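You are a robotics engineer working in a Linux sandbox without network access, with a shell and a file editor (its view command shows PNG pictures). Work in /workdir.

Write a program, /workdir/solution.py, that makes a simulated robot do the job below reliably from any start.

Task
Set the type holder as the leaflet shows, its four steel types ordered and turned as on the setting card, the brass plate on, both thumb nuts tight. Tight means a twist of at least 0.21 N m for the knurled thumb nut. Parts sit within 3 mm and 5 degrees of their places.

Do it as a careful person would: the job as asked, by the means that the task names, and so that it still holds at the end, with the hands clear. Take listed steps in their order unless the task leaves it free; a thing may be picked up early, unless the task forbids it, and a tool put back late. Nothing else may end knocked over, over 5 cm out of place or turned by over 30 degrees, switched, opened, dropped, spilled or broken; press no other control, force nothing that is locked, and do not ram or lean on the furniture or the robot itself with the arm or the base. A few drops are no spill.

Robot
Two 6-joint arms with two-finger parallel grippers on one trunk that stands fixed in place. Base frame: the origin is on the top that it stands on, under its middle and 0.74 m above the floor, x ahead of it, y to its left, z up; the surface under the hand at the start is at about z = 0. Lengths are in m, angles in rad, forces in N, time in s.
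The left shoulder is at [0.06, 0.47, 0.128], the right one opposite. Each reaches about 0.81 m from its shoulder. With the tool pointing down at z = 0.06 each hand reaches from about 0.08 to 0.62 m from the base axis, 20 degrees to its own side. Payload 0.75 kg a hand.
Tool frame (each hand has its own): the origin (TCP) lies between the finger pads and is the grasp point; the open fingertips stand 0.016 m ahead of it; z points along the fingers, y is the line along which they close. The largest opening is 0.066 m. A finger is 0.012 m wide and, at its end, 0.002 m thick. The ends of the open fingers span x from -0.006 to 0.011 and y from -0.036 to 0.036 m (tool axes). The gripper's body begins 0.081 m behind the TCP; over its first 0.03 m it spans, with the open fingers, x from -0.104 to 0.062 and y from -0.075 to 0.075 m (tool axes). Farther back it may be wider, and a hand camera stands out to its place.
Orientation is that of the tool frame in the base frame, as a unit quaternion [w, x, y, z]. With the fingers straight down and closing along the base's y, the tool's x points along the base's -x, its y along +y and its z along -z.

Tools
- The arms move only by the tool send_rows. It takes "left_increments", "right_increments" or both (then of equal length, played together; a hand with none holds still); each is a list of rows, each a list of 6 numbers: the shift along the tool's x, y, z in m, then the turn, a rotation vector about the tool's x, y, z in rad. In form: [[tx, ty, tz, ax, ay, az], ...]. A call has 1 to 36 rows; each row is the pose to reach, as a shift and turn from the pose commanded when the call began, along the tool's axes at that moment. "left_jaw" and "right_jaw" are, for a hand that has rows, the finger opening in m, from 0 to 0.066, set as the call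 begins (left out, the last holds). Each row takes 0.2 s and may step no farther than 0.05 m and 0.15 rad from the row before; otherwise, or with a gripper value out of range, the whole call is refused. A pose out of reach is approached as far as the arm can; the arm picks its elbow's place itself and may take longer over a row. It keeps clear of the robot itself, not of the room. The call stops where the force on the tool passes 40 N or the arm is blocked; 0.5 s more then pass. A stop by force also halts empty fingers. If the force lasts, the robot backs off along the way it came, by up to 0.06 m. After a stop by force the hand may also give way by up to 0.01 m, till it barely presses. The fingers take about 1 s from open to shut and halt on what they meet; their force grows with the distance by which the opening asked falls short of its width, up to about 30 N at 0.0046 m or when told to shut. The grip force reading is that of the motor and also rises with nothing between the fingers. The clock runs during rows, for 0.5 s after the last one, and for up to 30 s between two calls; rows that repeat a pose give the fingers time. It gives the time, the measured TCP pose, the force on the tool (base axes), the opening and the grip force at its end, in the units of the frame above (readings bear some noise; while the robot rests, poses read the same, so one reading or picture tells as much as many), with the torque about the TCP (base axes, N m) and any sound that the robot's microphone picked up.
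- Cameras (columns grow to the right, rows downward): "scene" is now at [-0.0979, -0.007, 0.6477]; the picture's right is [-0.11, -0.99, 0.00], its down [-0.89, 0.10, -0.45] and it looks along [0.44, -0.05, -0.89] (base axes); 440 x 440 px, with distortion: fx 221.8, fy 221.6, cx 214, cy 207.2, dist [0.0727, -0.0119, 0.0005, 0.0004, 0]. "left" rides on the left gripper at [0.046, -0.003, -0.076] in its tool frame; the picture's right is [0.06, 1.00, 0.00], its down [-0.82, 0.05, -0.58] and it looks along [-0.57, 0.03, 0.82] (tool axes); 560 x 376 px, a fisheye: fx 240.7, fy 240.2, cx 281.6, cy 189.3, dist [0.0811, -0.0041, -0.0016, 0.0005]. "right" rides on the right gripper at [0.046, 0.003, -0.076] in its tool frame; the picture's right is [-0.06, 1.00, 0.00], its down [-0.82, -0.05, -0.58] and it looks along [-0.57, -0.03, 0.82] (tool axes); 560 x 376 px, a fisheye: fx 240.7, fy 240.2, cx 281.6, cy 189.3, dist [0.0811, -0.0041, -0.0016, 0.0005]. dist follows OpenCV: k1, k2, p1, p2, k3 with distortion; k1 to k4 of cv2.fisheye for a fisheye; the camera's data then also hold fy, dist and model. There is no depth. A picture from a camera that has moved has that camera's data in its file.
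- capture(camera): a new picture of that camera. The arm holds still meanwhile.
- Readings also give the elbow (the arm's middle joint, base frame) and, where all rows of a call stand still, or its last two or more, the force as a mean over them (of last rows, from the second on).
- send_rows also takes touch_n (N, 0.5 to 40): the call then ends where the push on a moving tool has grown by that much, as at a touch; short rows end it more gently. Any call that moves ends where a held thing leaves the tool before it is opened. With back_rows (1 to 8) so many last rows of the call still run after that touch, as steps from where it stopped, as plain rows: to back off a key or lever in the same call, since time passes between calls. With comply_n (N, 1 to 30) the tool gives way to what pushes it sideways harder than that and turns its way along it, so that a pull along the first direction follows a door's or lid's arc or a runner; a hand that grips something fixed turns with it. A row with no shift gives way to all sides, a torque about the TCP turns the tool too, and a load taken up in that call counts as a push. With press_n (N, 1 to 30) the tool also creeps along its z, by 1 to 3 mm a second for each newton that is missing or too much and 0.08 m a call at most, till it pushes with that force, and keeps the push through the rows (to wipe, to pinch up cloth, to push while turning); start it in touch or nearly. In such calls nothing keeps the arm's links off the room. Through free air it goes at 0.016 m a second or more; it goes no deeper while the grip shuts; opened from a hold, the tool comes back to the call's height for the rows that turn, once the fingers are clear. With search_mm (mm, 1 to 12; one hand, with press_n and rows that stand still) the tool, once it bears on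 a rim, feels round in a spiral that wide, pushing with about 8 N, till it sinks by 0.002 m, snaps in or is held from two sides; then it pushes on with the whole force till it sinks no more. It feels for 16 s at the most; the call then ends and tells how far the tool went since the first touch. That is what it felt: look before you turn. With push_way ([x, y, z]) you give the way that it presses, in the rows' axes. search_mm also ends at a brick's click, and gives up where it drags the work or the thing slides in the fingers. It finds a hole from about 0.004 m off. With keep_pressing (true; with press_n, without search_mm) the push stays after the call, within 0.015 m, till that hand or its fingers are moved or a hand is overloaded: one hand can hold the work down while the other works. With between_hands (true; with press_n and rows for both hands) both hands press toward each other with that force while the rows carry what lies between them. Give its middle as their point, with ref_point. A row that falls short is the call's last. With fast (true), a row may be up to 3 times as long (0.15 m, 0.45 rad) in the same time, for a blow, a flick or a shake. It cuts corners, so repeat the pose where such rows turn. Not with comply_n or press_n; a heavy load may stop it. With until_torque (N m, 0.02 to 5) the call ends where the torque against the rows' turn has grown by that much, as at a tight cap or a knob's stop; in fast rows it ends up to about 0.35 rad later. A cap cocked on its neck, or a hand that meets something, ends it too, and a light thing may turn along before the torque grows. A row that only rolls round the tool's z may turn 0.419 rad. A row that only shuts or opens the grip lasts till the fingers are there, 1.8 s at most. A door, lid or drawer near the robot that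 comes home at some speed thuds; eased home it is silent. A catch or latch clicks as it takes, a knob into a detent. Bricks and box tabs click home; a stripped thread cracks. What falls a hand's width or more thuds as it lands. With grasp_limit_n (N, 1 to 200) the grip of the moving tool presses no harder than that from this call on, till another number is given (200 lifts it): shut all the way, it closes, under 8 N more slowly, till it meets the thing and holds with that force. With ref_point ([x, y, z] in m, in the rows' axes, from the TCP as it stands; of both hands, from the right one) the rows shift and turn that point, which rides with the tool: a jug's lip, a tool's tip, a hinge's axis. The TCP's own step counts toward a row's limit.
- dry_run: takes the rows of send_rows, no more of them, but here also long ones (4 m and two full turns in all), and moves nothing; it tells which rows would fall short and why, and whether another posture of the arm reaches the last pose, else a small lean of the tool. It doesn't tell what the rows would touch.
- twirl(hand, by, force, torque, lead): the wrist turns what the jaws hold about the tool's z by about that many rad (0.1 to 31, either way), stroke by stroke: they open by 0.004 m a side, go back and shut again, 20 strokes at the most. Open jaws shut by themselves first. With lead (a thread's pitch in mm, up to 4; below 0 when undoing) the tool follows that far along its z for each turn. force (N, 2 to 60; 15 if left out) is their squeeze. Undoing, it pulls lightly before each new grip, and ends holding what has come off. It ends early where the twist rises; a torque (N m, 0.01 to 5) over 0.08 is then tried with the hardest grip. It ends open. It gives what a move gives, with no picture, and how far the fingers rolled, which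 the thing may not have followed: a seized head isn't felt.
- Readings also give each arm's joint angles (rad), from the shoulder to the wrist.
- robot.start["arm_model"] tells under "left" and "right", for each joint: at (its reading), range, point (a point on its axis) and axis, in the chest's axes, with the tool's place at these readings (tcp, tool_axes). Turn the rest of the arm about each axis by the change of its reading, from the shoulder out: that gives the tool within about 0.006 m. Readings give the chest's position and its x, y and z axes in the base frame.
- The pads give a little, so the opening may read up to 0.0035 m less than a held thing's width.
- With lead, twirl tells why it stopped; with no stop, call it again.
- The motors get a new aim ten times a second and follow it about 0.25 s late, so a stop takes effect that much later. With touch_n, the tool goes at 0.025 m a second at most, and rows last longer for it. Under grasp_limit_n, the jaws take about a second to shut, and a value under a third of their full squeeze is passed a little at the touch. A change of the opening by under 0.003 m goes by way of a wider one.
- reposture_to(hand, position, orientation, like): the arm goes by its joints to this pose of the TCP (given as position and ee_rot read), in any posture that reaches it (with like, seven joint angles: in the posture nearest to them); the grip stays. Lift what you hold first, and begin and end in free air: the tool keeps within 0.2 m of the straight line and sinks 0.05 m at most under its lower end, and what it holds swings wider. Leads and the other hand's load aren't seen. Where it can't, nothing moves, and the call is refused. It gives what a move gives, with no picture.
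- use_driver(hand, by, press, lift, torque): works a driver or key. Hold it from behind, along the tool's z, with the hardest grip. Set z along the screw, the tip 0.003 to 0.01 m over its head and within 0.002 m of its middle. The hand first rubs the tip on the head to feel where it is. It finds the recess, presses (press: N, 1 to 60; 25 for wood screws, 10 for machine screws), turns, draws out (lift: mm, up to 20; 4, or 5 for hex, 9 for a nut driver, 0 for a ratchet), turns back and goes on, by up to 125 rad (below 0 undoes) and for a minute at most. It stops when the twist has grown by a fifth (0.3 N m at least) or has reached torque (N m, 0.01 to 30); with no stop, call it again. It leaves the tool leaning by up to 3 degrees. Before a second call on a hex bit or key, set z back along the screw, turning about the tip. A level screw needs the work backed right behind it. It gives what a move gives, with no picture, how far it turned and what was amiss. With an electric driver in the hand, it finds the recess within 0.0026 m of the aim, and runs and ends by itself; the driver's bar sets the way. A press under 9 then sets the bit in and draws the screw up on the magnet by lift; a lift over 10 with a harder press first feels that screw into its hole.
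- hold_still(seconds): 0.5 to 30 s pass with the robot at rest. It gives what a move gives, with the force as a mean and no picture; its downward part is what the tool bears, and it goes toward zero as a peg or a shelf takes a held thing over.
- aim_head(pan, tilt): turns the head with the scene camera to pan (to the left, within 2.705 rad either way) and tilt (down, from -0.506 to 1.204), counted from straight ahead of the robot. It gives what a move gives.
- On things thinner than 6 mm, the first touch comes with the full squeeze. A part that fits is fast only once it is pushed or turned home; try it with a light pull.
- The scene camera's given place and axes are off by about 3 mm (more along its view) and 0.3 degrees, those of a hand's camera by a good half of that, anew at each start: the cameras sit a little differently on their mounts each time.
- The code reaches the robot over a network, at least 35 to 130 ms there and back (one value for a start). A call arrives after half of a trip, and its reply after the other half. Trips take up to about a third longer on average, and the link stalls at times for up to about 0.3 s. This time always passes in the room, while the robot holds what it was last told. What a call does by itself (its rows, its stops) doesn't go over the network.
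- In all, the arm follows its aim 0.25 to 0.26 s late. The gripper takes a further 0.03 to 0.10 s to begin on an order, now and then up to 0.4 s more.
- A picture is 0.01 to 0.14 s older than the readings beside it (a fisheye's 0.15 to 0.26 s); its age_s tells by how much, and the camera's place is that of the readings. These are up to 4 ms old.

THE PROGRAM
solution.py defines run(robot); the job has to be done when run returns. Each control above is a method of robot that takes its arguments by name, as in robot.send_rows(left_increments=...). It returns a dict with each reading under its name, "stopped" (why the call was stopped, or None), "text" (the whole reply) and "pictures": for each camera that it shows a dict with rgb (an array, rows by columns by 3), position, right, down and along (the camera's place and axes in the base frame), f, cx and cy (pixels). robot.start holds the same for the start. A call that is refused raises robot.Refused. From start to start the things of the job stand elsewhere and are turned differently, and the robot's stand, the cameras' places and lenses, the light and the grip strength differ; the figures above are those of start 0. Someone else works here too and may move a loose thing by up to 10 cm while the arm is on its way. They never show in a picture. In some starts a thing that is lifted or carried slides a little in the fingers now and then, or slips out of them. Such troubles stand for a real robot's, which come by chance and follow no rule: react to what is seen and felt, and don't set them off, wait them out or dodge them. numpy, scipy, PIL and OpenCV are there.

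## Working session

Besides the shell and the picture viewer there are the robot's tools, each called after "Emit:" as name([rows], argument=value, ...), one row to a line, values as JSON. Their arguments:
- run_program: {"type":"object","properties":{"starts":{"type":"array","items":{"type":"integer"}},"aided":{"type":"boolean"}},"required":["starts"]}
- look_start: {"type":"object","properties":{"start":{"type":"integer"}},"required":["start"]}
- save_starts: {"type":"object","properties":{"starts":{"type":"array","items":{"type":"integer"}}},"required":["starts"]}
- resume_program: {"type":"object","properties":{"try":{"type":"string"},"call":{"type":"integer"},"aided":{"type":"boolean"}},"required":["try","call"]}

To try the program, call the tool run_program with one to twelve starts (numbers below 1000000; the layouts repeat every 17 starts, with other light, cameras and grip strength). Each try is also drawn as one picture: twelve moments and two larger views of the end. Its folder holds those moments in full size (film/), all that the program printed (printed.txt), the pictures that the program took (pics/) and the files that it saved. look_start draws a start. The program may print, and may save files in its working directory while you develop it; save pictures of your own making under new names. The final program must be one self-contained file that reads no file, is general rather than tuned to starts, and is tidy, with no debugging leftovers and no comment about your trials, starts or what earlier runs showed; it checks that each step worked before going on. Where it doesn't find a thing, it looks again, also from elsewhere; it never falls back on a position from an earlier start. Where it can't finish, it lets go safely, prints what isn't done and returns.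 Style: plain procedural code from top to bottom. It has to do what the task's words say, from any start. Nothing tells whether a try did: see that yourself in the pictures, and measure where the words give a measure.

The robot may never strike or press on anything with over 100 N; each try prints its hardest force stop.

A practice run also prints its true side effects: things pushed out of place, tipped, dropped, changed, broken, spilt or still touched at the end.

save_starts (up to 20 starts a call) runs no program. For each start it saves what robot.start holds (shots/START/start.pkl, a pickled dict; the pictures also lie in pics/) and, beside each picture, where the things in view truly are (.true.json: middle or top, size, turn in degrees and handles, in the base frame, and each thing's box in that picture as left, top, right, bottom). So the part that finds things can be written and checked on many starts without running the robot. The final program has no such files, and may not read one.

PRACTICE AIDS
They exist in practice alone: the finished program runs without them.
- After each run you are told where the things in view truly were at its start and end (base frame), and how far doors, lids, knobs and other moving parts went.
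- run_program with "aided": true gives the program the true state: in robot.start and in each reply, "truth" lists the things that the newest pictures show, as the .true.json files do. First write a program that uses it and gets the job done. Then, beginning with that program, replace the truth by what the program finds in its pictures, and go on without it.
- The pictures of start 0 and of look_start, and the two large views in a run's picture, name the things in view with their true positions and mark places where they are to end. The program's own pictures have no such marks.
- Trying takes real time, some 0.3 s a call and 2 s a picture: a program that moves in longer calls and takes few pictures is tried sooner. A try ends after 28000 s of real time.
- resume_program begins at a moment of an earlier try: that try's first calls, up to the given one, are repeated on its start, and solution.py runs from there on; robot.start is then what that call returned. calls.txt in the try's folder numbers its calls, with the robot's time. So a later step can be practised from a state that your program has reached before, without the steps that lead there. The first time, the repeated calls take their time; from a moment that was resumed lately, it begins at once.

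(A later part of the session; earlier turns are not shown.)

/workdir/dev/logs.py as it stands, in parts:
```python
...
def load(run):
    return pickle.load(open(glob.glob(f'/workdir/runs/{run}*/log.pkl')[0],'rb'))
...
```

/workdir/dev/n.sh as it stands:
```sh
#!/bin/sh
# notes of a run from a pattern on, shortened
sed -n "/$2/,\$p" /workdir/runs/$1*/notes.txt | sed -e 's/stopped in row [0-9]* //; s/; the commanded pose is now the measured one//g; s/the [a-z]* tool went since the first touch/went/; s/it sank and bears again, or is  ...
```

Emit:
run_program(starts=[35,36,38,39,40,41,42,43,44,46,47,48])

```text
start 35: the program ran to its end; ended at 902 s after 546 calls; force stops 0; side effects: none; picture: runs/018_start35/film.png
truly, at the start (base frame, m): steel type middle [0.153, 0.047, 0.021], turned 79.0 degrees; steel type middle [0.339, 0.211, 0.021], turned 65.0 degrees; steel type middle [0.285, 0.131, 0.021], turned 165.0 degrees; steel type middle [0.335, 0.096, 0.021], turned -69.0 degrees; brass retaining plate middle [0.212, -0.29, 0.017], turned -91.0 degrees; knurled thumb nut middle [0.336, -0.046, 0.008], turned 18.0 degrees; knurled thumb nut middle [0.29, -0.38, 0.008], turned -18.0 degrees; setting card middle [0.468, 0.126, 0.089], turned -97.0 degrees; type holder leaflet middle [0.539, -0.273, 0.133], turned -83.0 degrees
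truly, at the end (base frame, m): steel type middle [0.248, -0.069, 0.045], turned -90.0 degrees; steel type middle [0.248, -0.043, 0.045], turned -90.0 degrees; steel type middle [0.248, -0.017, 0.045], turned -90.0 degrees; steel type middle [0.248, 0.009, 0.045], turned -90.0 degrees; brass retaining plate middle [0.247, -0.03, 0.053], turned -90.0 degrees; knurled thumb nut middle [0.248, -0.115, 0.064], turned -11.0 degrees; knurled thumb nut middle [0.248, 0.055, 0.064], turned -18.0 degrees; type holder leaflet middle [0.539, -0.273, 0.133], turned -83.0 degrees
Trouble: the nut is not tight on the plate.
Done.

start 36: the program ran to its end; ended at 1022 s after 641 calls; force stops 0; side effects: none; picture: runs/018_start36/film.png
truly, at the start (base frame, m): steel type middle [0.157, 0.091, 0.021], turned -68.0 degrees; steel type middle [0.348, 0.16, 0.021], turned -179.0 degrees; steel type middle [0.085, 0.223, 0.021], turned 44.0 degrees; steel type middle [0.274, 0.516, 0.021], turned 60.0 degrees; brass retaining plate middle [0.213, -0.14, 0.017], turned -90.0 degrees; knurled thumb nut middle [0.132, -0.14, 0.008], turned -102.0 degrees; knurled thumb nut middle [0.273, -0.185, 0.008], turned -81.0 degrees; type holder leaflet middle [0.462, -0.129, 0.133], turned -99.0 degrees; setting card middle [0.538, 0.3, 0.089], turned -91.0 degrees
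truly, at the end (base frame, m): steel type middle [0.248, 0.081, 0.045], turned -90.0 degrees; steel type middle [0.248, 0.107, 0.045], turned -90.0 degrees; steel type middle [0.248, 0.133, 0.045], turned -90.0 degrees; steel type middle [0.248, 0.159, 0.045], turned -90.0 degrees; brass retaining plate middle [0.249, 0.12, 0.053], turned -90.0 degrees; knurled thumb nut middle [0.248, 0.035, 0.064], turned -178.0 degrees; knurled thumb nut middle [0.248, 0.205, 0.064], turned -49.0 degrees; setting card middle [0.538, 0.3, 0.089], turned -91.0 degrees
Trouble: the fingers slip on the nut.
Done.

start 38: the program ran to its end; ended at 1018 s after 614 calls; force stops 0; side effects: none; picture: runs/018_start38/film.png
truly, at the start (base frame, m): steel type middle [0.375, 0.341, 0.021], turned -168.0 degrees; steel type middle [0.408, 0.425, 0.021], turned 59.0 degrees; steel type middle [0.219, 0.036, 0.021], turned 43.0 degrees; steel type middle [0.143, 0.196, 0.021], turned 68.0 degrees; brass retaining plate middle [0.263, -0.19, 0.017], turned -90.0 degrees; knurled thumb nut middle [0.385, -0.082, 0.008], turned 67.0 degrees; knurled thumb nut middle [0.339, -0.22, 0.008], turned 41.0 degrees; type holder leaflet middle [0.573, -0.188, 0.133], turned -96.0 degrees; setting card middle [0.571, 0.345, 0.089], turned -77.0 degrees
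truly, at the end (base frame, m): steel type middle [0.298, 0.031, 0.045], turned -90.0 degrees; steel type middle [0.298, 0.057, 0.045], turned -90.0 degrees; steel type middle [0.298, 0.083, 0.045], turned -90.0 degrees; steel type middle [0.298, 0.109, 0.045], turned -90.0 degrees; brass retaining plate middle [0.298, 0.07, 0.053], turned -90.0 degrees; knurled thumb nut middle [0.298, -0.015, 0.064], turned 39.0 degrees; knurled thumb nut middle [0.298, 0.155, 0.064], turned 72.0 degrees; setting card middle [0.571, 0.345, 0.089], turned -77.0 degrees
Trouble: the 4 has slipped out of the fingers.
Done.

start 39: the program ran to its end; ended at 1008 s after 657 calls; force stops 1, the hardest at 44 N; side effects: none; picture: runs/018_start39/film.png
truly, at the start (base frame, m): steel type middle [0.224, -0.028, 0.021], turned 68.0 degrees; steel type middle [0.191, -0.11, 0.021], turned 168.0 degrees; steel type middle [0.228, -0.091, 0.021], turned -114.0 degrees; steel type middle [0.219, 0.087, 0.021], turned -123.0 degrees; brass retaining plate middle [0.063, -0.29, 0.017], turned -90.0 degrees; knurled thumb nut middle [-0.059, -0.275, 0.008], turned 164.0 degrees; knurled thumb nut middle [0.162, -0.368, 0.008], turned 128.0 degrees; type holder leaflet middle [0.387, -0.341, 0.133], turned -97.0 degrees; setting card middle [0.351, 0.145, 0.089], turned -82.0 degrees
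truly, at the end (base frame, m): steel type middle [0.098, -0.069, 0.045], turned -90.0 degrees; steel type middle [0.098, -0.043, 0.045], turned -90.0 degrees; steel type middle [0.098, -0.017, 0.045], turned -90.0 degrees; steel type middle [0.098, 0.009, 0.045], turned -90.0 degrees; brass retaining plate middle [0.097, -0.031, 0.053], turned -90.0 degrees; knurled thumb nut middle [0.098, -0.115, 0.064], turned 78.0 degrees; knurled thumb nut middle [0.098, 0.055, 0.064], turned 92.0 degrees; type holder leaflet middle [0.387, -0.341, 0.133], turned -97.0 degrees; setting card middle [0.351, 0.145, 0.089], turned -82.0 degrees
Trouble: the plate does not go in.
Trouble: the plate is not where it was.
Trouble: the nut is not where it was.
Done.

start 40: the program ran to its end; ended at 86 s after 58 calls; force stops 0; side effects: none; picture: runs/018_start40/film.png
truly, at the start (base frame, m): steel type middle [0.205, 0.236, 0.021], turned 130.0 degrees; steel type middle [0.188, 0.02, 0.021], turned 79.0 degrees; steel type middle [0.465, 0.154, 0.021], turned 68.0 degrees; steel type middle [0.1, -0.001, 0.021], turned 83.0 degrees; brass retaining plate middle [0.263, -0.29, 0.017], turned -90.0 degrees; knurled thumb nut middle [0.371, -0.231, 0.008], turned 62.0 degrees; knurled thumb nut middle [0.316, -0.175, 0.008], turned -150.0 degrees; type holder leaflet middle [0.583, -0.274, 0.133], turned -90.0 degrees; setting card middle [0.64, 0.193, 0.089], turned -91.0 degrees
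truly, at the end (base frame, m): steel type middle [0.205, 0.236, 0.021], turned 130.0 degrees; steel type middle [0.188, 0.02, 0.021], turned 79.0 degrees; steel type middle [0.465, 0.154, 0.021], turned 68.0 degrees; steel type middle [0.1, -0.001, 0.021], turned 83.0 degrees; brass retaining plate middle [0.263, -0.29, 0.017], turned -90.0 degrees; knurled thumb nut middle [0.371, -0.231, 0.008], turned 62.0 degrees; knurled thumb nut middle [0.316, -0.175, 0.008], turned -150.0 degrees
Trouble: the left arm was stopped on its way (stopped in row 10 (left hand): the arm was blocked (upper arm on something outside); the commanded pose is now the measured one).
Trouble: the left arm was stopped on its way (stopped in row 5 (left hand): the arm was blocked (upper arm on something outside); the commanded pose is now the measured one).
Trouble: the left arm was stopped on its way (stopped in row 5 (left hand): the arm was blocked (upper arm on something outside); the commanded pose is now the measured one).
Trouble: the left arm was stopped on its way (stopped in row 4 (left hand): the arm was blocked (upper arm on something outside); the commanded pose is now the measured one).
Trouble: the left arm was stopped on its way (stopped in row 4 (left hand): the arm was blocked; the commanded pose is now the measured one).
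Trouble: the left arm was stopped on its way (stopped in row 4 (left hand): the arm was blocked (upper arm on something outside); the commanded pose is now the measured one).
Trouble: the left arm was stopped on its way (stopped in row 4 (left hand): the arm was blocked (upper arm on something outside); the commanded pose is now the measured one).
Trouble: the left arm was stopped on its way (stopped in row 5 (left hand): the arm was blocked (upper arm on something outside); the commanded pose is now the measured one).
Trouble: the left arm was stopped on its way (stopped in row 4 (left hand): the arm was blocked (upper arm on something outside); the commanded pose is now the measured one).
Trouble: the left arm was stopped on its way (stopped in row 4 (left hand): the arm was blocked (upper arm on something outside); the commanded pose is now the measured one).
Not done: finding the parts, setting the type K, setting the type 4, setting the type 3, setting the type 7, putting the plate on, putting the right nut on, tightening the right nut, putting the left nut on, tightening the left nut.

start 41: the program ran to its end; ended at 485 s after 274 calls; force stops 0; side effects: none; picture: runs/018_start41/film.png
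truly, at the start (base frame, m): steel type middle [0.409, 0.195, 0.021], turned 87.0 degrees; steel type middle [0.38, -0.013, 0.021], turned 76.0 degrees; steel type middle [0.292, 0.331, 0.021], turned 59.0 degrees; steel type middle [0.371, 0.102, 0.021], turned -16.0 degrees; brass retaining plate middle [0.26, -0.289, 0.017], turned -87.0 degrees; knurled thumb nut middle [0.223, -0.112, 0.008], turned 15.0 degrees; knurled thumb nut middle [0.424, -0.193, 0.008], turned 55.0 degrees; setting card middle [0.569, 0.258, 0.089], turned -94.0 degrees; type holder leaflet middle [0.581, -0.29, 0.133], turned -84.0 degrees
truly, at the end (base frame, m): steel type middle [0.409, 0.195, 0.021], turned 87.0 degrees; steel type middle [0.38, -0.013, 0.021], turned 76.0 degrees; steel type middle [0.292, 0.331, 0.021], turned 59.0 degrees; steel type middle [0.371, 0.102, 0.021], turned -16.0 degrees; brass retaining plate middle [0.26, -0.289, 0.017], turned -87.0 degrees; knurled thumb nut middle [0.223, -0.112, 0.008], turned 15.0 degrees; knurled thumb nut middle [0.424, -0.193, 0.008], turned 55.0 degrees; type holder leaflet middle [0.581, -0.29, 0.133], turned -84.0 degrees
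Trouble: the left arm was stopped on its way (stopped in row 17 (left hand): the arm was blocked; the commanded pose is now the measured one).
Trouble: the left arm was stopped on its way (stopped in row 10 (left hand): the arm was blocked (upper arm on something outside); the commanded pose is now the measured one).
Trouble: the left arm was stopped on its way (stopped in row 17 (left hand): the arm was blocked (upper arm on something outside); the commanded pose is now the measured one).
Trouble: the left arm was stopped on its way (stopped in row 17 (left hand): the arm was blocked; the commanded pose is now the measured one).
Trouble: the left arm was stopped on its way (stopped in row 17 (left hand): the arm was blocked (upper arm on something outside); the commanded pose is now the measured one).
Trouble: the left arm was stopped on its way (stopped in row 17 (left hand): the arm was blocked (upper arm on something outside); the commanded pose is now the measured one).
Trouble: the left arm was stopped on its way (stopped in row 17 (left hand): the arm was blocked; the commanded pose is now the measured one).
Trouble: the left arm was stopped on its way (stopped in row 18 (left hand): the arm was blocked (upper arm on something outside); the commanded pose is now the measured one).
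Not done: finding the parts, setting the type K, setting the type 4, setting the type 3, setting the type 7, putting the plate on, putting the right nut on, tightening the right nut, putting the left nut on, tightening the left nut.

start 42: the program ran to its end; ended at 238 s after 182 calls; force stops 0; side effects: none; picture: runs/018_start42/film.png
truly, at the start (base frame, m): steel type middle [0.171, 0.266, 0.021], turned 135.0 degrees; steel type middle [0.216, 0.2, 0.021], turned -110.0 degrees; steel type middle [0.209, -0.045, 0.021], turned 161.0 degrees; steel type middle [0.137, 0.346, 0.009], turned -106.0 degrees; brass retaining plate middle [0.064, -0.24, 0.017], turned -89.0 degrees; knurled thumb nut middle [0.178, 0.15, 0.008], turned 49.0 degrees; knurled thumb nut middle [0.242, -0.158, 0.008], turned 16.0 degrees; type holder leaflet middle [0.43, -0.166, 0.133], turned -92.0 degrees; setting card middle [0.357, 0.254, 0.089], turned -99.0 degrees
truly, at the end (base frame, m): steel type middle [0.098, -0.019, 0.045], turned -90.0 degrees; steel type middle [0.098, 0.007, 0.045], turned -90.0 degrees; steel type middle [0.098, 0.033, 0.045], turned -90.0 degrees; steel type middle [0.137, 0.346, 0.009], turned -106.0 degrees; brass retaining plate middle [0.064, -0.24, 0.017], turned -89.0 degrees; knurled thumb nut middle [0.178, 0.15, 0.008], turned 49.0 degrees; knurled thumb nut middle [0.242, -0.158, 0.008], turned 16.0 degrees; setting card middle [0.357, 0.254, 0.089], turned -99.0 degrees; type holder leaflet middle [0.43, -0.166, 0.133], turned -92.0 degrees
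Trouble: no hand can grip the fallen.
Trouble: no hand can grip the fallen.
Trouble: no hand can grip the fallen.
Trouble: no hand can grip the fallen.
Trouble: no hand can grip the fallen.
Trouble: no hand can grip the fallen.
Trouble: no hand can grip the fallen.
Trouble: no hand can grip the fallen.
Not done: setting the type 7, putting the plate on, putting the right nut on, tightening the right nut, putting the left nut on, tightening the left nut.

start 43: the program ran to its end; ended at 1075 s after 626 calls; force stops 0; side effects: none; picture: runs/018_start43/film.png
truly, at the start (base frame, m): steel type middle [0.168, 0.045, 0.021], turned 96.0 degrees; steel type middle [0.329, 0.076, 0.021], turned 94.0 degrees; steel type middle [0.384, 0.236, 0.021], turned 6.0 degrees; steel type middle [0.263, 0.353, 0.021], turned 21.0 degrees; brass retaining plate middle [0.213, -0.29, 0.017], turned -90.0 degrees; knurled thumb nut middle [0.074, -0.046, 0.008], turned -96.0 degrees; knurled thumb nut middle [0.064, -0.265, 0.008], turned -142.0 degrees; type holder leaflet middle [0.472, -0.241, 0.133], turned -103.0 degrees; setting card middle [0.518, 0.241, 0.089], turned -105.0 degrees
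truly, at the end (base frame, m): steel type middle [0.248, -0.069, 0.045], turned -90.0 degrees; steel type middle [0.248, -0.043, 0.045], turned -90.0 degrees; steel type middle [0.248, -0.017, 0.045], turned -90.0 degrees; steel type middle [0.248, 0.009, 0.045], turned -90.0 degrees; brass retaining plate middle [0.249, -0.03, 0.053], turned -90.0 degrees; knurled thumb nut middle [0.248, -0.115, 0.064], turned -63.0 degrees; knurled thumb nut middle [0.248, 0.055, 0.064], turned -167.0 degrees; type holder leaflet middle [0.472, -0.241, 0.133], turned -103.0 degrees; setting card middle [0.518, 0.241, 0.089], turned -105.0 degrees
Trouble: the 4 does not go in.
Done.

start 44: the program ran to its end; ended at 810 s after 516 calls; force stops 0; side effects: none; picture: runs/018_start44/film.png
truly, at the start (base frame, m): steel type middle [0.365, 0.126, 0.021], turned -141.0 degrees; steel type middle [0.353, 0.041, 0.021], turned 162.0 degrees; steel type middle [0.038, 0.265, 0.021], turned -13.0 degrees; steel type middle [0.327, 0.236, 0.021], turned -142.0 degrees; brass retaining plate middle [0.213, -0.24, 0.017], turned -90.0 degrees; knurled thumb nut middle [0.361, -0.008, 0.008], turned 132.0 degrees; knurled thumb nut middle [0.277, -0.179, 0.008], turned -153.0 degrees; type holder leaflet middle [0.478, -0.265, 0.133], turned -89.0 degrees; setting card middle [0.59, 0.14, 0.089], turned -86.0 degrees
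truly, at the end (base frame, m): steel type middle [0.248, -0.019, 0.045], turned -90.0 degrees; steel type middle [0.248, 0.007, 0.045], turned -90.0 degrees; steel type middle [0.248, 0.033, 0.045], turned -90.0 degrees; steel type middle [0.248, 0.059, 0.045], turned -90.0 degrees; brass retaining plate middle [0.248, 0.019, 0.053], turned -90.0 degrees; knurled thumb nut middle [0.248, 0.105, 0.064], turned 167.0 degrees; knurled thumb nut middle [0.248, -0.065, 0.064], turned 168.0 degrees; type holder leaflet middle [0.478, -0.265, 0.133], turned -89.0 degrees
Done.

start 46: the program ran to its end; ended at 340 s after 345 calls; force stops 1, the hardest at 46 N; side effects: none; picture: runs/018_start46/film.png
truly, at the start (base frame, m): steel type middle [0.386, 0.083, 0.021], turned -16.0 degrees; steel type middle [0.273, 0.223, 0.009], turned 110.0 degrees; steel type middle [0.306, 0.217, 0.021], turned -178.0 degrees; steel type middle [0.357, 0.397, 0.021], turned 35.0 degrees; brass retaining plate middle [0.213, -0.19, 0.017], turned -90.0 degrees; knurled thumb nut middle [0.345, 0.149, 0.008], turned -118.0 degrees; knurled thumb nut middle [0.33, -0.035, 0.008], turned -155.0 degrees; type holder leaflet middle [0.546, -0.12, 0.133], turned -92.0 degrees; setting card middle [0.557, 0.318, 0.089], turned -79.0 degrees
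truly, at the end (base frame, m): steel type middle [0.248, 0.031, 0.045], turned -90.0 degrees; steel type middle [0.111, 0.068, 0.009], turned -91.0 degrees; steel type middle [0.306, 0.217, 0.021], turned -178.0 degrees; steel type middle [0.357, 0.397, 0.021], turned 35.0 degrees; brass retaining plate middle [0.213, -0.19, 0.017], turned -90.0 degrees; knurled thumb nut middle [0.345, 0.149, 0.008], turned -118.0 degrees; knurled thumb nut middle [0.33, -0.035, 0.008], turned -155.0 degrees
Trouble: the fallen is not where it was.
Trouble: the left arm has no free way.
Trouble: the left arm has no free way.
Trouble: the left arm has no free way.
Trouble: the left arm has no free way.
Trouble: the left arm has no free way.
Trouble: the left arm has no free way.
Trouble: the left arm has no free way.
Trouble: the left arm has no free way.
Trouble: the left arm has no free way.
Trouble: the left arm has no free way.
Trouble: the left arm has no free way.
Trouble: the left arm has no free way.
Trouble: the left arm has no free way.
Trouble: the left arm has no free way.
Trouble: the left arm has no free way.
Not done: setting the type 4, setting the type 3, setting the type 7, putting the plate on, putting the right nut on, tightening the right nut, putting the left nut on, tightening the left nut, taking the hands away.

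start 47: the program ran to its end; ended at 1035 s after 628 calls; force stops 0; side effects: none; picture: runs/018_start47/film.png
truly, at the start (base frame, m): steel type middle [0.039, 0.247, 0.021], turned 151.0 degrees; steel type middle [0.373, -0.056, 0.021], turned 167.0 degrees; steel type middle [0.413, 0.059, 0.021], turned 134.0 degrees; steel type middle [0.427, 0.4, 0.021], turned -175.0 degrees; brass retaining plate middle [0.263, -0.19, 0.017], turned -90.0 degrees; knurled thumb nut middle [0.386, -0.309, 0.008], turned 7.0 degrees; knurled thumb nut middle [0.423, -0.015, 0.008], turned -2.0 degrees; type holder leaflet middle [0.586, -0.146, 0.133], turned -98.0 degrees; setting card middle [0.553, 0.304, 0.089], turned -91.0 degrees
truly, at the end (base frame, m): steel type middle [0.298, 0.031, 0.045], turned -90.0 degrees; steel type middle [0.298, 0.057, 0.045], turned -90.0 degrees; steel type middle [0.298, 0.083, 0.045], turned -90.0 degrees; steel type middle [0.298, 0.109, 0.045], turned -90.0 degrees; brass retaining plate middle [0.298, 0.069, 0.053], turned -91.0 degrees; knurled thumb nut middle [0.298, 0.155, 0.064], turned 38.0 degrees; knurled thumb nut middle [0.298, -0.015, 0.064], turned -33.0 degrees; setting card middle [0.553, 0.304, 0.089], turned -91.0 degrees
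Trouble: the 7 is not where it was.
Done.

start 48: the program ran to its end; ended at 367 s after 233 calls; force stops 0; side effects: th type is still touched; picture: runs/018_start48/film.png
truly, at the start (base frame, m): steel type middle [0.016, 0.266, 0.021], turned 98.0 degrees; steel type middle [0.38, -0.104, 0.021], turned 177.0 degrees; steel type middle [0.135, 0.237, 0.021], turned -56.0 degrees; steel type middle [0.167, 0.177, 0.021], turned 121.0 degrees; brass retaining plate middle [0.213, -0.24, 0.017], turned -90.0 degrees; knurled thumb nut middle [0.052, -0.183, 0.008], turned 25.0 degrees; knurled thumb nut middle [0.377, 0.01, 0.008], turned 92.0 degrees; setting card middle [0.425, 0.284, 0.089], turned -113.0 degrees; type holder leaflet middle [0.548, -0.244, 0.133], turned -82.0 degrees
truly, at the end (base frame, m): steel type middle [0.248, -0.019, 0.045], turned -90.0 degrees; steel type middle [0.09, 0.096, 0.102], turned -70.0 degrees; steel type middle [0.167, 0.177, 0.021], turned 121.0 degrees; brass retaining plate middle [0.213, -0.24, 0.017], turned -90.0 degrees; knurled thumb nut middle [0.052, -0.183, 0.008], turned 25.0 degrees; knurled thumb nut middle [0.377, 0.01, 0.008], turned 92.0 degrees; setting card middle [0.425, 0.284, 0.089], turned -113.0 degrees; type holder leaflet middle [0.549, -0.244, 0.133], turned -82.0 degrees
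Trouble: the 4 has slipped out of the fingers.
Trouble: the 4 has slipped out of the fingers.
Trouble: the fallen is not where it was.
Trouble: the left arm has no free way.
Trouble: there is no room to put the fallen down.
Trouble: there is no room to put the fallen down.
Trouble: there is no room to put the fallen down.
Trouble: there is no room to put the fallen down.
Trouble: there is no room to put the fallen down.
Trouble: there is no room to put the fallen down.
Trouble: there is no room to put the fallen down.
Trouble: there is no room to put the fallen down.
Trouble: there is no room to put the fallen down.
Trouble: there is no room to put the fallen down.
Trouble: there is no room to put the fallen down.
Trouble: there is no room to put the fallen down.
Not done: setting the type 4, setting the type 3, setting the type 7, putting the plate on, putting the right nut on, tightening the right nut, putting the left nut on, tightening the left nut, taking the hands away.
```

```bash
cd /workdir; cat > dev/calls.py <<'E'
import pickle,sys,glob,numpy as np
L=pickle.load(open(glob.glob('/workdir/runs/%s*'%sys.argv[1])[0]+'/log.pkl','rb'))
for i in range(int(sys.argv[2]),min(len(L),int(sys.argv[3])+1)):
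    n,kw,r=L[i]
    if r is None: print(i,n,'REFUSED'); continue
    h='left' if 'left_increments' in kw else 'right' if 'right_increments' in kw else None
    if n=='send_rows':
        print(i,h[0],len(kw[h+'_increments']),'t%.0f'%r['time_s'],np.round(np.array(r[h+'_position'])*1e3).astype(int).tolist(),'q',np.round(np.array(r[h+'_joint angles'])[[0,1,3,4,5,6]],2).tolist(),'el',np.round(np.array(r[h+'_elbow'])*1e3).astype(int).tolist() if len(sys.argv)>4 else '','F',np.round(r[h+'_wrist_force']).astype(int).tolist(),'w%.1f'%(r[h+'_grip_width']*1e3),(r['stopped'] or '')[8:75],[l[:140] for l in r['text'].split('\n') if 'short' in l or 'heard' in l] or '')
    elif n!='dry_run': print(i,n,kw)
E
python3 dev/calls.py 018_start40 0 24 e; python3 dev/calls.py 018_start41 8 34 e
```

```text
0 start {}
2 l 14 t4 [220, 473, 296] q [-0.04, -0.63, 1.9, 0.02, 1.87, -0.04] el [-68, 463, 408] F [2, 0, 4] w65.9  
4 r 12 t8 [216, -471, 298] q [-0.02, -0.64, 1.89, 0.01, 1.88, -0.02] el [-74, -464, 402] F [1, 1, 1] w65.8  
5 aim_head {'pan': 0.0, 'tilt': 1.1}
6 hold_still {'seconds': 0.5}
7 capture {'camera': 'scene'}
9 r 18 t18 [304, -108, 145] q [0.98, 0.3, 1.44, -0.0, 1.42, -0.59] el [143, -348, 397] F [-4, -5, -2] w50.3  
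10 capture {'camera': 'right'}
12 r 18 t24 [204, -471, 287] q [-0.09, -0.65, 1.94, 0.06, 1.9, -0.06] el [-76, -457, 401] F [0, 2, -3] w50.3  
14 l 19 t29 [298, 65, 144] q [1.04, 0.42, 1.26, -0.01, 1.48, -0.53] el [149, 317, 378] F [-5, 6, -2] w50.3  
15 capture {'camera': 'left'}
17 l 6 t37 [212, 234, 145] q [1.02, -0.23, 2.1, -0.04, 1.25, -0.01] el [55, 480, 435] F [2, -4, 2] w50.3  
18 l 3 t38 [211, 237, 130] q [1.02, -0.21, 2.13, -0.04, 1.22, 0.0] el [58, 472, 435] F [0, 1, 2] w50.3  
19 capture {'camera': 'left'}
21 l 8 t41 [93, -1, 134] q [1.52, 0.41, 1.31, -0.05, 1.42, -0.0] el [69, 295, 378] F [0, 7, -1] w50.3  
22 l 3 t42 [94, -5, 128] q [1.51, 0.43, 1.3, -0.03, 1.4, -0.0] el [69, 293, 377] F [0, -2, 2] w50.3  
23 capture {'camera': 'left'}
9 r 18 t19 [300, -117, 143] q [0.98, 0.27, 1.5, -0.01, 1.4, -0.59] el [137, -357, 399] F [-3, -5, -2] w50.3  
10 capture {'camera': 'right'}
12 r 18 t25 [224, -475, 293] q [-0.0, -0.63, 1.91, -0.02, 1.84, -0.02] el [-69, -468, 407] F [0, 1, -4] w50.3  
14 l 19 t29 [306, 56, 142] q [1.04, 0.46, 1.2, -0.01, 1.5, -0.53] el [155, 307, 370] F [1, 0, 1] w50.1  
15 capture {'camera': 'left'}
17 l 8 t37 [368, 101, 140] q [0.85, 0.44, 1.25, 0.07, 1.45, -0.05] el [179, 335, 374] F [3, -4, 0] w50.1  
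18 l 3 t38 [369, 98, 133] q [0.86, 0.44, 1.26, 0.06, 1.42, -0.04] el [180, 333, 374] F [0, 0, 2] w50.1  
19 capture {'camera': 'left'}
21 l 8 t41 [296, 329, 141] q [0.48, -0.25, 2.13, 0.08, 1.23, -0.06] el [48, 477, 433] F [4, -2, 1] w50.1  
22 l 3 t42 [296, 331, 126] q [0.49, -0.22, 2.16, 0.06, 1.2, -0.04] el [55, 470, 435] F [0, 0, 2] w50.1  
23 capture {'camera': 'left'}
25 l 6 t45 [404, 190, 138] q [0.65, 0.31, 1.46, 0.06, 1.37, -0.04] el [178, 380, 399] F [-4, 4, -1] w50.1  
26 l 3 t46 [409, 191, 131] q [0.65, 0.32, 1.46, 0.06, 1.35, -0.05] el [182, 380, 392] F [0, -1, 2] w50.1  
27 capture {'camera': 'left'}
29 l 13 t50 [218, 458, 292] q [-0.03, -0.64, 1.91, 0.08, 1.86, -0.06] el [-70, 465, 406] F [1, -1, -2] w50.1  
31 r 16 t54 [376, 1, 131] q [1.0, 0.88, 0.5, -0.05, 1.75, 0.01] el [207, -243, 274] F [-6, -8, -2] w50.3  
32 r 3 t55 [376, 1, 128] q [1.0, 0.83, 0.6, -0.04, 1.67, 0.01] el [204, -250, 285] F [7, 12, 2] w50.3  
33 capture {'camera': 'right'}
```

View /workdir/runs/018_start40/film.png

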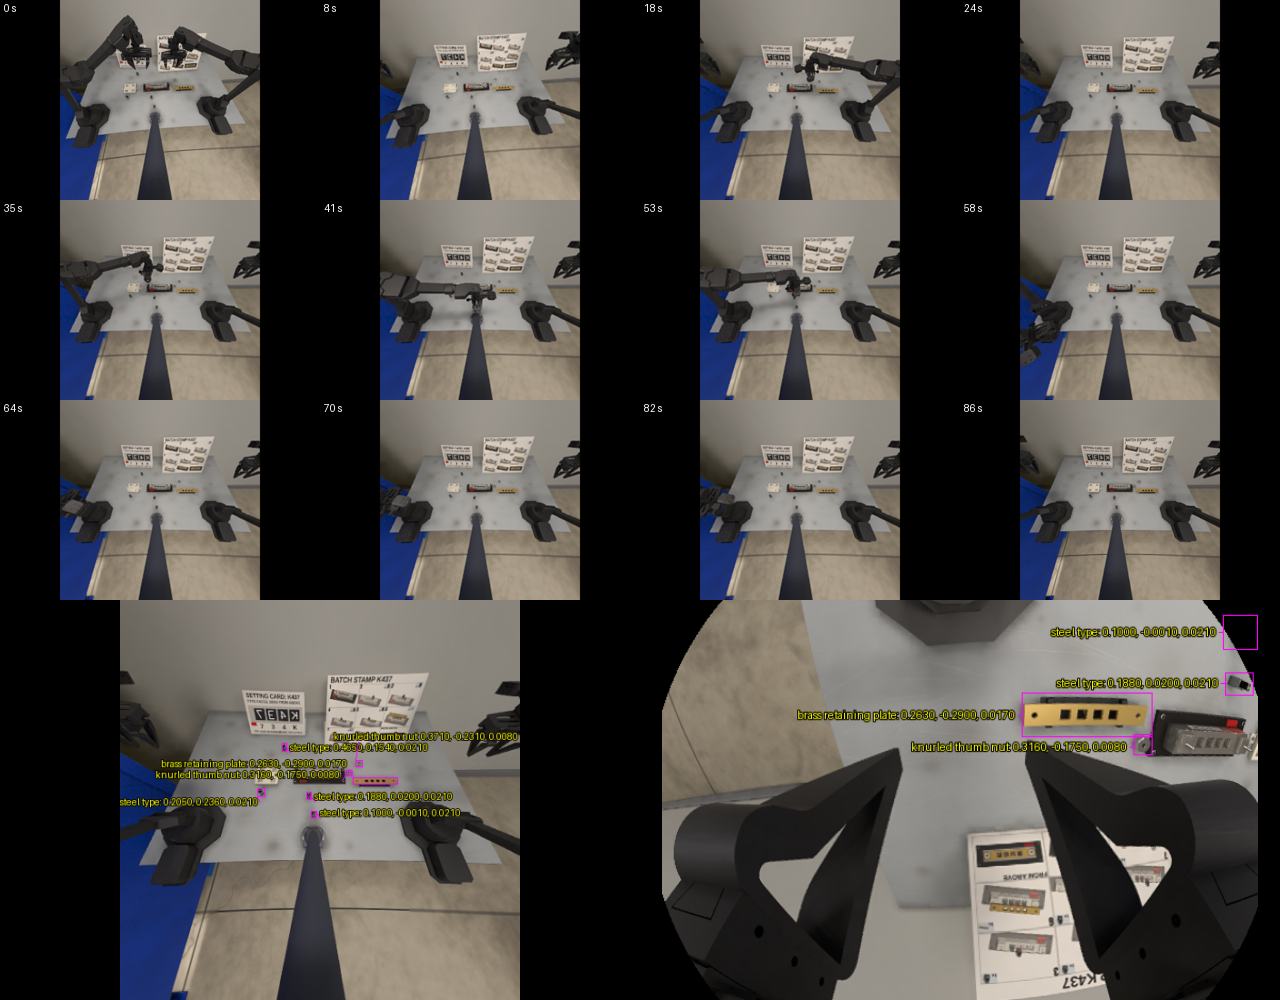

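```bash
cd /workdir; python3 dev/calls.py 018_start40 24 58 e; dev/n.sh 018_start40 . 200 | head -40
```

```text
25 l 12 t46 [471, 155, 131] q [0.66, 0.59, 1.02, -0.02, 1.52, -0.01] el [233, 337, 342] F [-6, 5, -1] w50.3  
26 l 3 t48 [472, 150, 128] q [0.67, 0.6, 1.02, -0.03, 1.51, -0.01] el [229, 334, 343] F [7, -5, 1] w50.3  
27 capture {'camera': 'left'}
29 l 9 t51 [185, 18, 145] q [1.32, 0.39, 1.31, -0.06, 1.43, 0.01] el [100, 306, 381] F [-2, 8, -2] w50.3  
30 l 3 t53 [187, 14, 121] q [1.31, 0.42, 1.33, -0.03, 1.38, -0.0] el [107, 298, 373] F [0, -2, 2] w50.3  
31 capture {'camera': 'left'}
33 l 1 t54 [188, 15, 140] q [1.31, 0.42, 1.28, -0.03, 1.44, -0.01] el [106, 297, 380] F [0, 0, -3] w50.3  
34 l 16 t58 [-86, 372, 139] q [2.62, -0.6, 2.41, -0.06, 1.31, 0.04] el [165, 528, 411] F [-1, -2, 2] w50.3  
35 l 3 t60 [-90, 373, 132] q [2.59, -0.56, 2.41, -0.02, 1.3, -0.01] el [156, 524, 417] F [0, 1, 2] w50.3  
36 capture {'camera': 'left'}
38 l 26 t64 [42, 415, 206] q [1.96, -1.07, 2.37, -0.02, 1.83, 0.04] el [147, 690, 326] F [1, 1, 0] w50.3 in row 10 (left hand): the arm was blocked (upper arm on something  
40 l 21 t67 [41, 415, 205] q [1.87, -1.02, 2.36, 0.01, 1.85, 0.01] el [125, 687, 336] F [-1, 2, -4] w50.3 in row 5 (left hand): the arm was blocked (upper arm on something o 
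42 l 21 t68 [50, 418, 206] q [1.75, -1.02, 2.36, 0.0, 1.87, 0.0] el [102, 689, 335] F [5, -3, 1] w50.3 in row 5 (left hand): the arm was blocked (upper arm on something o 
44 l 20 t70 [51, 419, 206] q [1.71, -1.02, 2.36, 0.01, 1.88, -0.0] el [94, 693, 336] F [-2, 0, 2] w50.3 in row 4 (left hand): the arm was blocked (upper arm on something o 
46 l 19 t72 [52, 422, 206] q [1.7, -1.02, 2.36, 0.01, 1.9, -0.02] el [86, 693, 335] F [1, 0, 0] w50.3 in row 4 (left hand): the arm was blocked; the commanded pose is no 
48 l 19 t74 [53, 423, 206] q [1.69, -1.02, 2.36, 0.01, 1.9, -0.01] el [86, 692, 334] F [2, -3, 1] w50.3 in row 4 (left hand): the arm was blocked (upper arm on something o 
50 l 19 t75 [55, 425, 207] q [1.64, -1.02, 2.36, 0.01, 1.91, -0.03] el [76, 696, 335] F [3, 1, 0] w50.3 in row 4 (left hand): the arm was blocked (upper arm on something o 
52 l 19 t77 [56, 427, 207] q [1.62, -1.02, 2.36, 0.01, 1.92, -0.0] el [70, 695, 333] F [-1, -3, 1] w50.3 in row 5 (left hand): the arm was blocked (upper arm on something o 
54 l 19 t79 [56, 429, 207] q [1.62, -1.02, 2.36, 0.01, 1.93, -0.02] el [70, 698, 335] F [-2, -1, 1] w50.3 in row 4 (left hand): the arm was blocked (upper arm on something o 
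56 l 19 t81 [56, 421, 204] q [1.61, -0.98, 2.36, 0.01, 1.91, -0.01] el [66, 684, 342] F [0, 2, -3] w50.3 in row 4 (left hand): the arm was blocked (upper arm on something o 
58 l 18 t86 [226, 470, 299] q [0.04, -0.59, 1.86, -0.03, 1.89, -0.02] el [-55, 474, 411] F [-1, -1, -4] w50.3  
#0 mount left [2. -1.2 -1.8] 0.93
#0 mount right [0.6 1.2 -0.4] 0.96
#10 mount right [0.2 1.2 0.9] 0.96
#10 calibrate right [-6.6 -14.4 -2.4 -0.7 2.9 -2.1] 0.79
#15 mount left [1.6 -1.2 -0.9] 0.89
#15 calibrate left [-0.6 -9.7 -2.7 0.4 -2. -2.3] 0.81
#19 examine [207. 245.6 0. ] K 0.76 K 0.90
#23 examine [100.5 6. 0. ] 7 0.73 7 0.92
#27 examine [470.7 164.8 0. ] 3 0.72 3 0.94
#31 examine [191.1 27.7 0. ] 4 0.75 4 0.89
#36 examine [-80.4 377. -0. ] fallen 0.32 4 0.71
#38 TROUBLE the left arm was stopped on its way ((left hand): the arm was blocked (upper arm on something outside))
#40 TROUBLE the left arm was stopped on its way ((left hand): the arm was blocked (upper arm on something outside))
#42 TROUBLE the left arm was stopped on its way ((left hand): the arm was blocked (upper arm on something outside))
#44 TROUBLE the left arm was stopped on its way ((left hand): the arm was blocked (upper arm on something outside))
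#46 TROUBLE the left arm was stopped on its way ((left hand): the arm was blocked)
#48 TROUBLE the left arm was stopped on its way ((left hand): the arm was blocked (upper arm on something outside))
#50 TROUBLE the left arm was stopped on its way ((left hand): the arm was blocked (upper arm on something outside))
#52 TROUBLE the left arm was stopped on its way ((left hand): the arm was blocked (upper arm on something outside))
#54 TROUBLE the left arm was stopped on its way ((left hand): the arm was blocked (upper arm on something outside))
#56 TROUBLE the left arm was stopped on its way ((left hand): the arm was blocked (upper arm on something outside))
```

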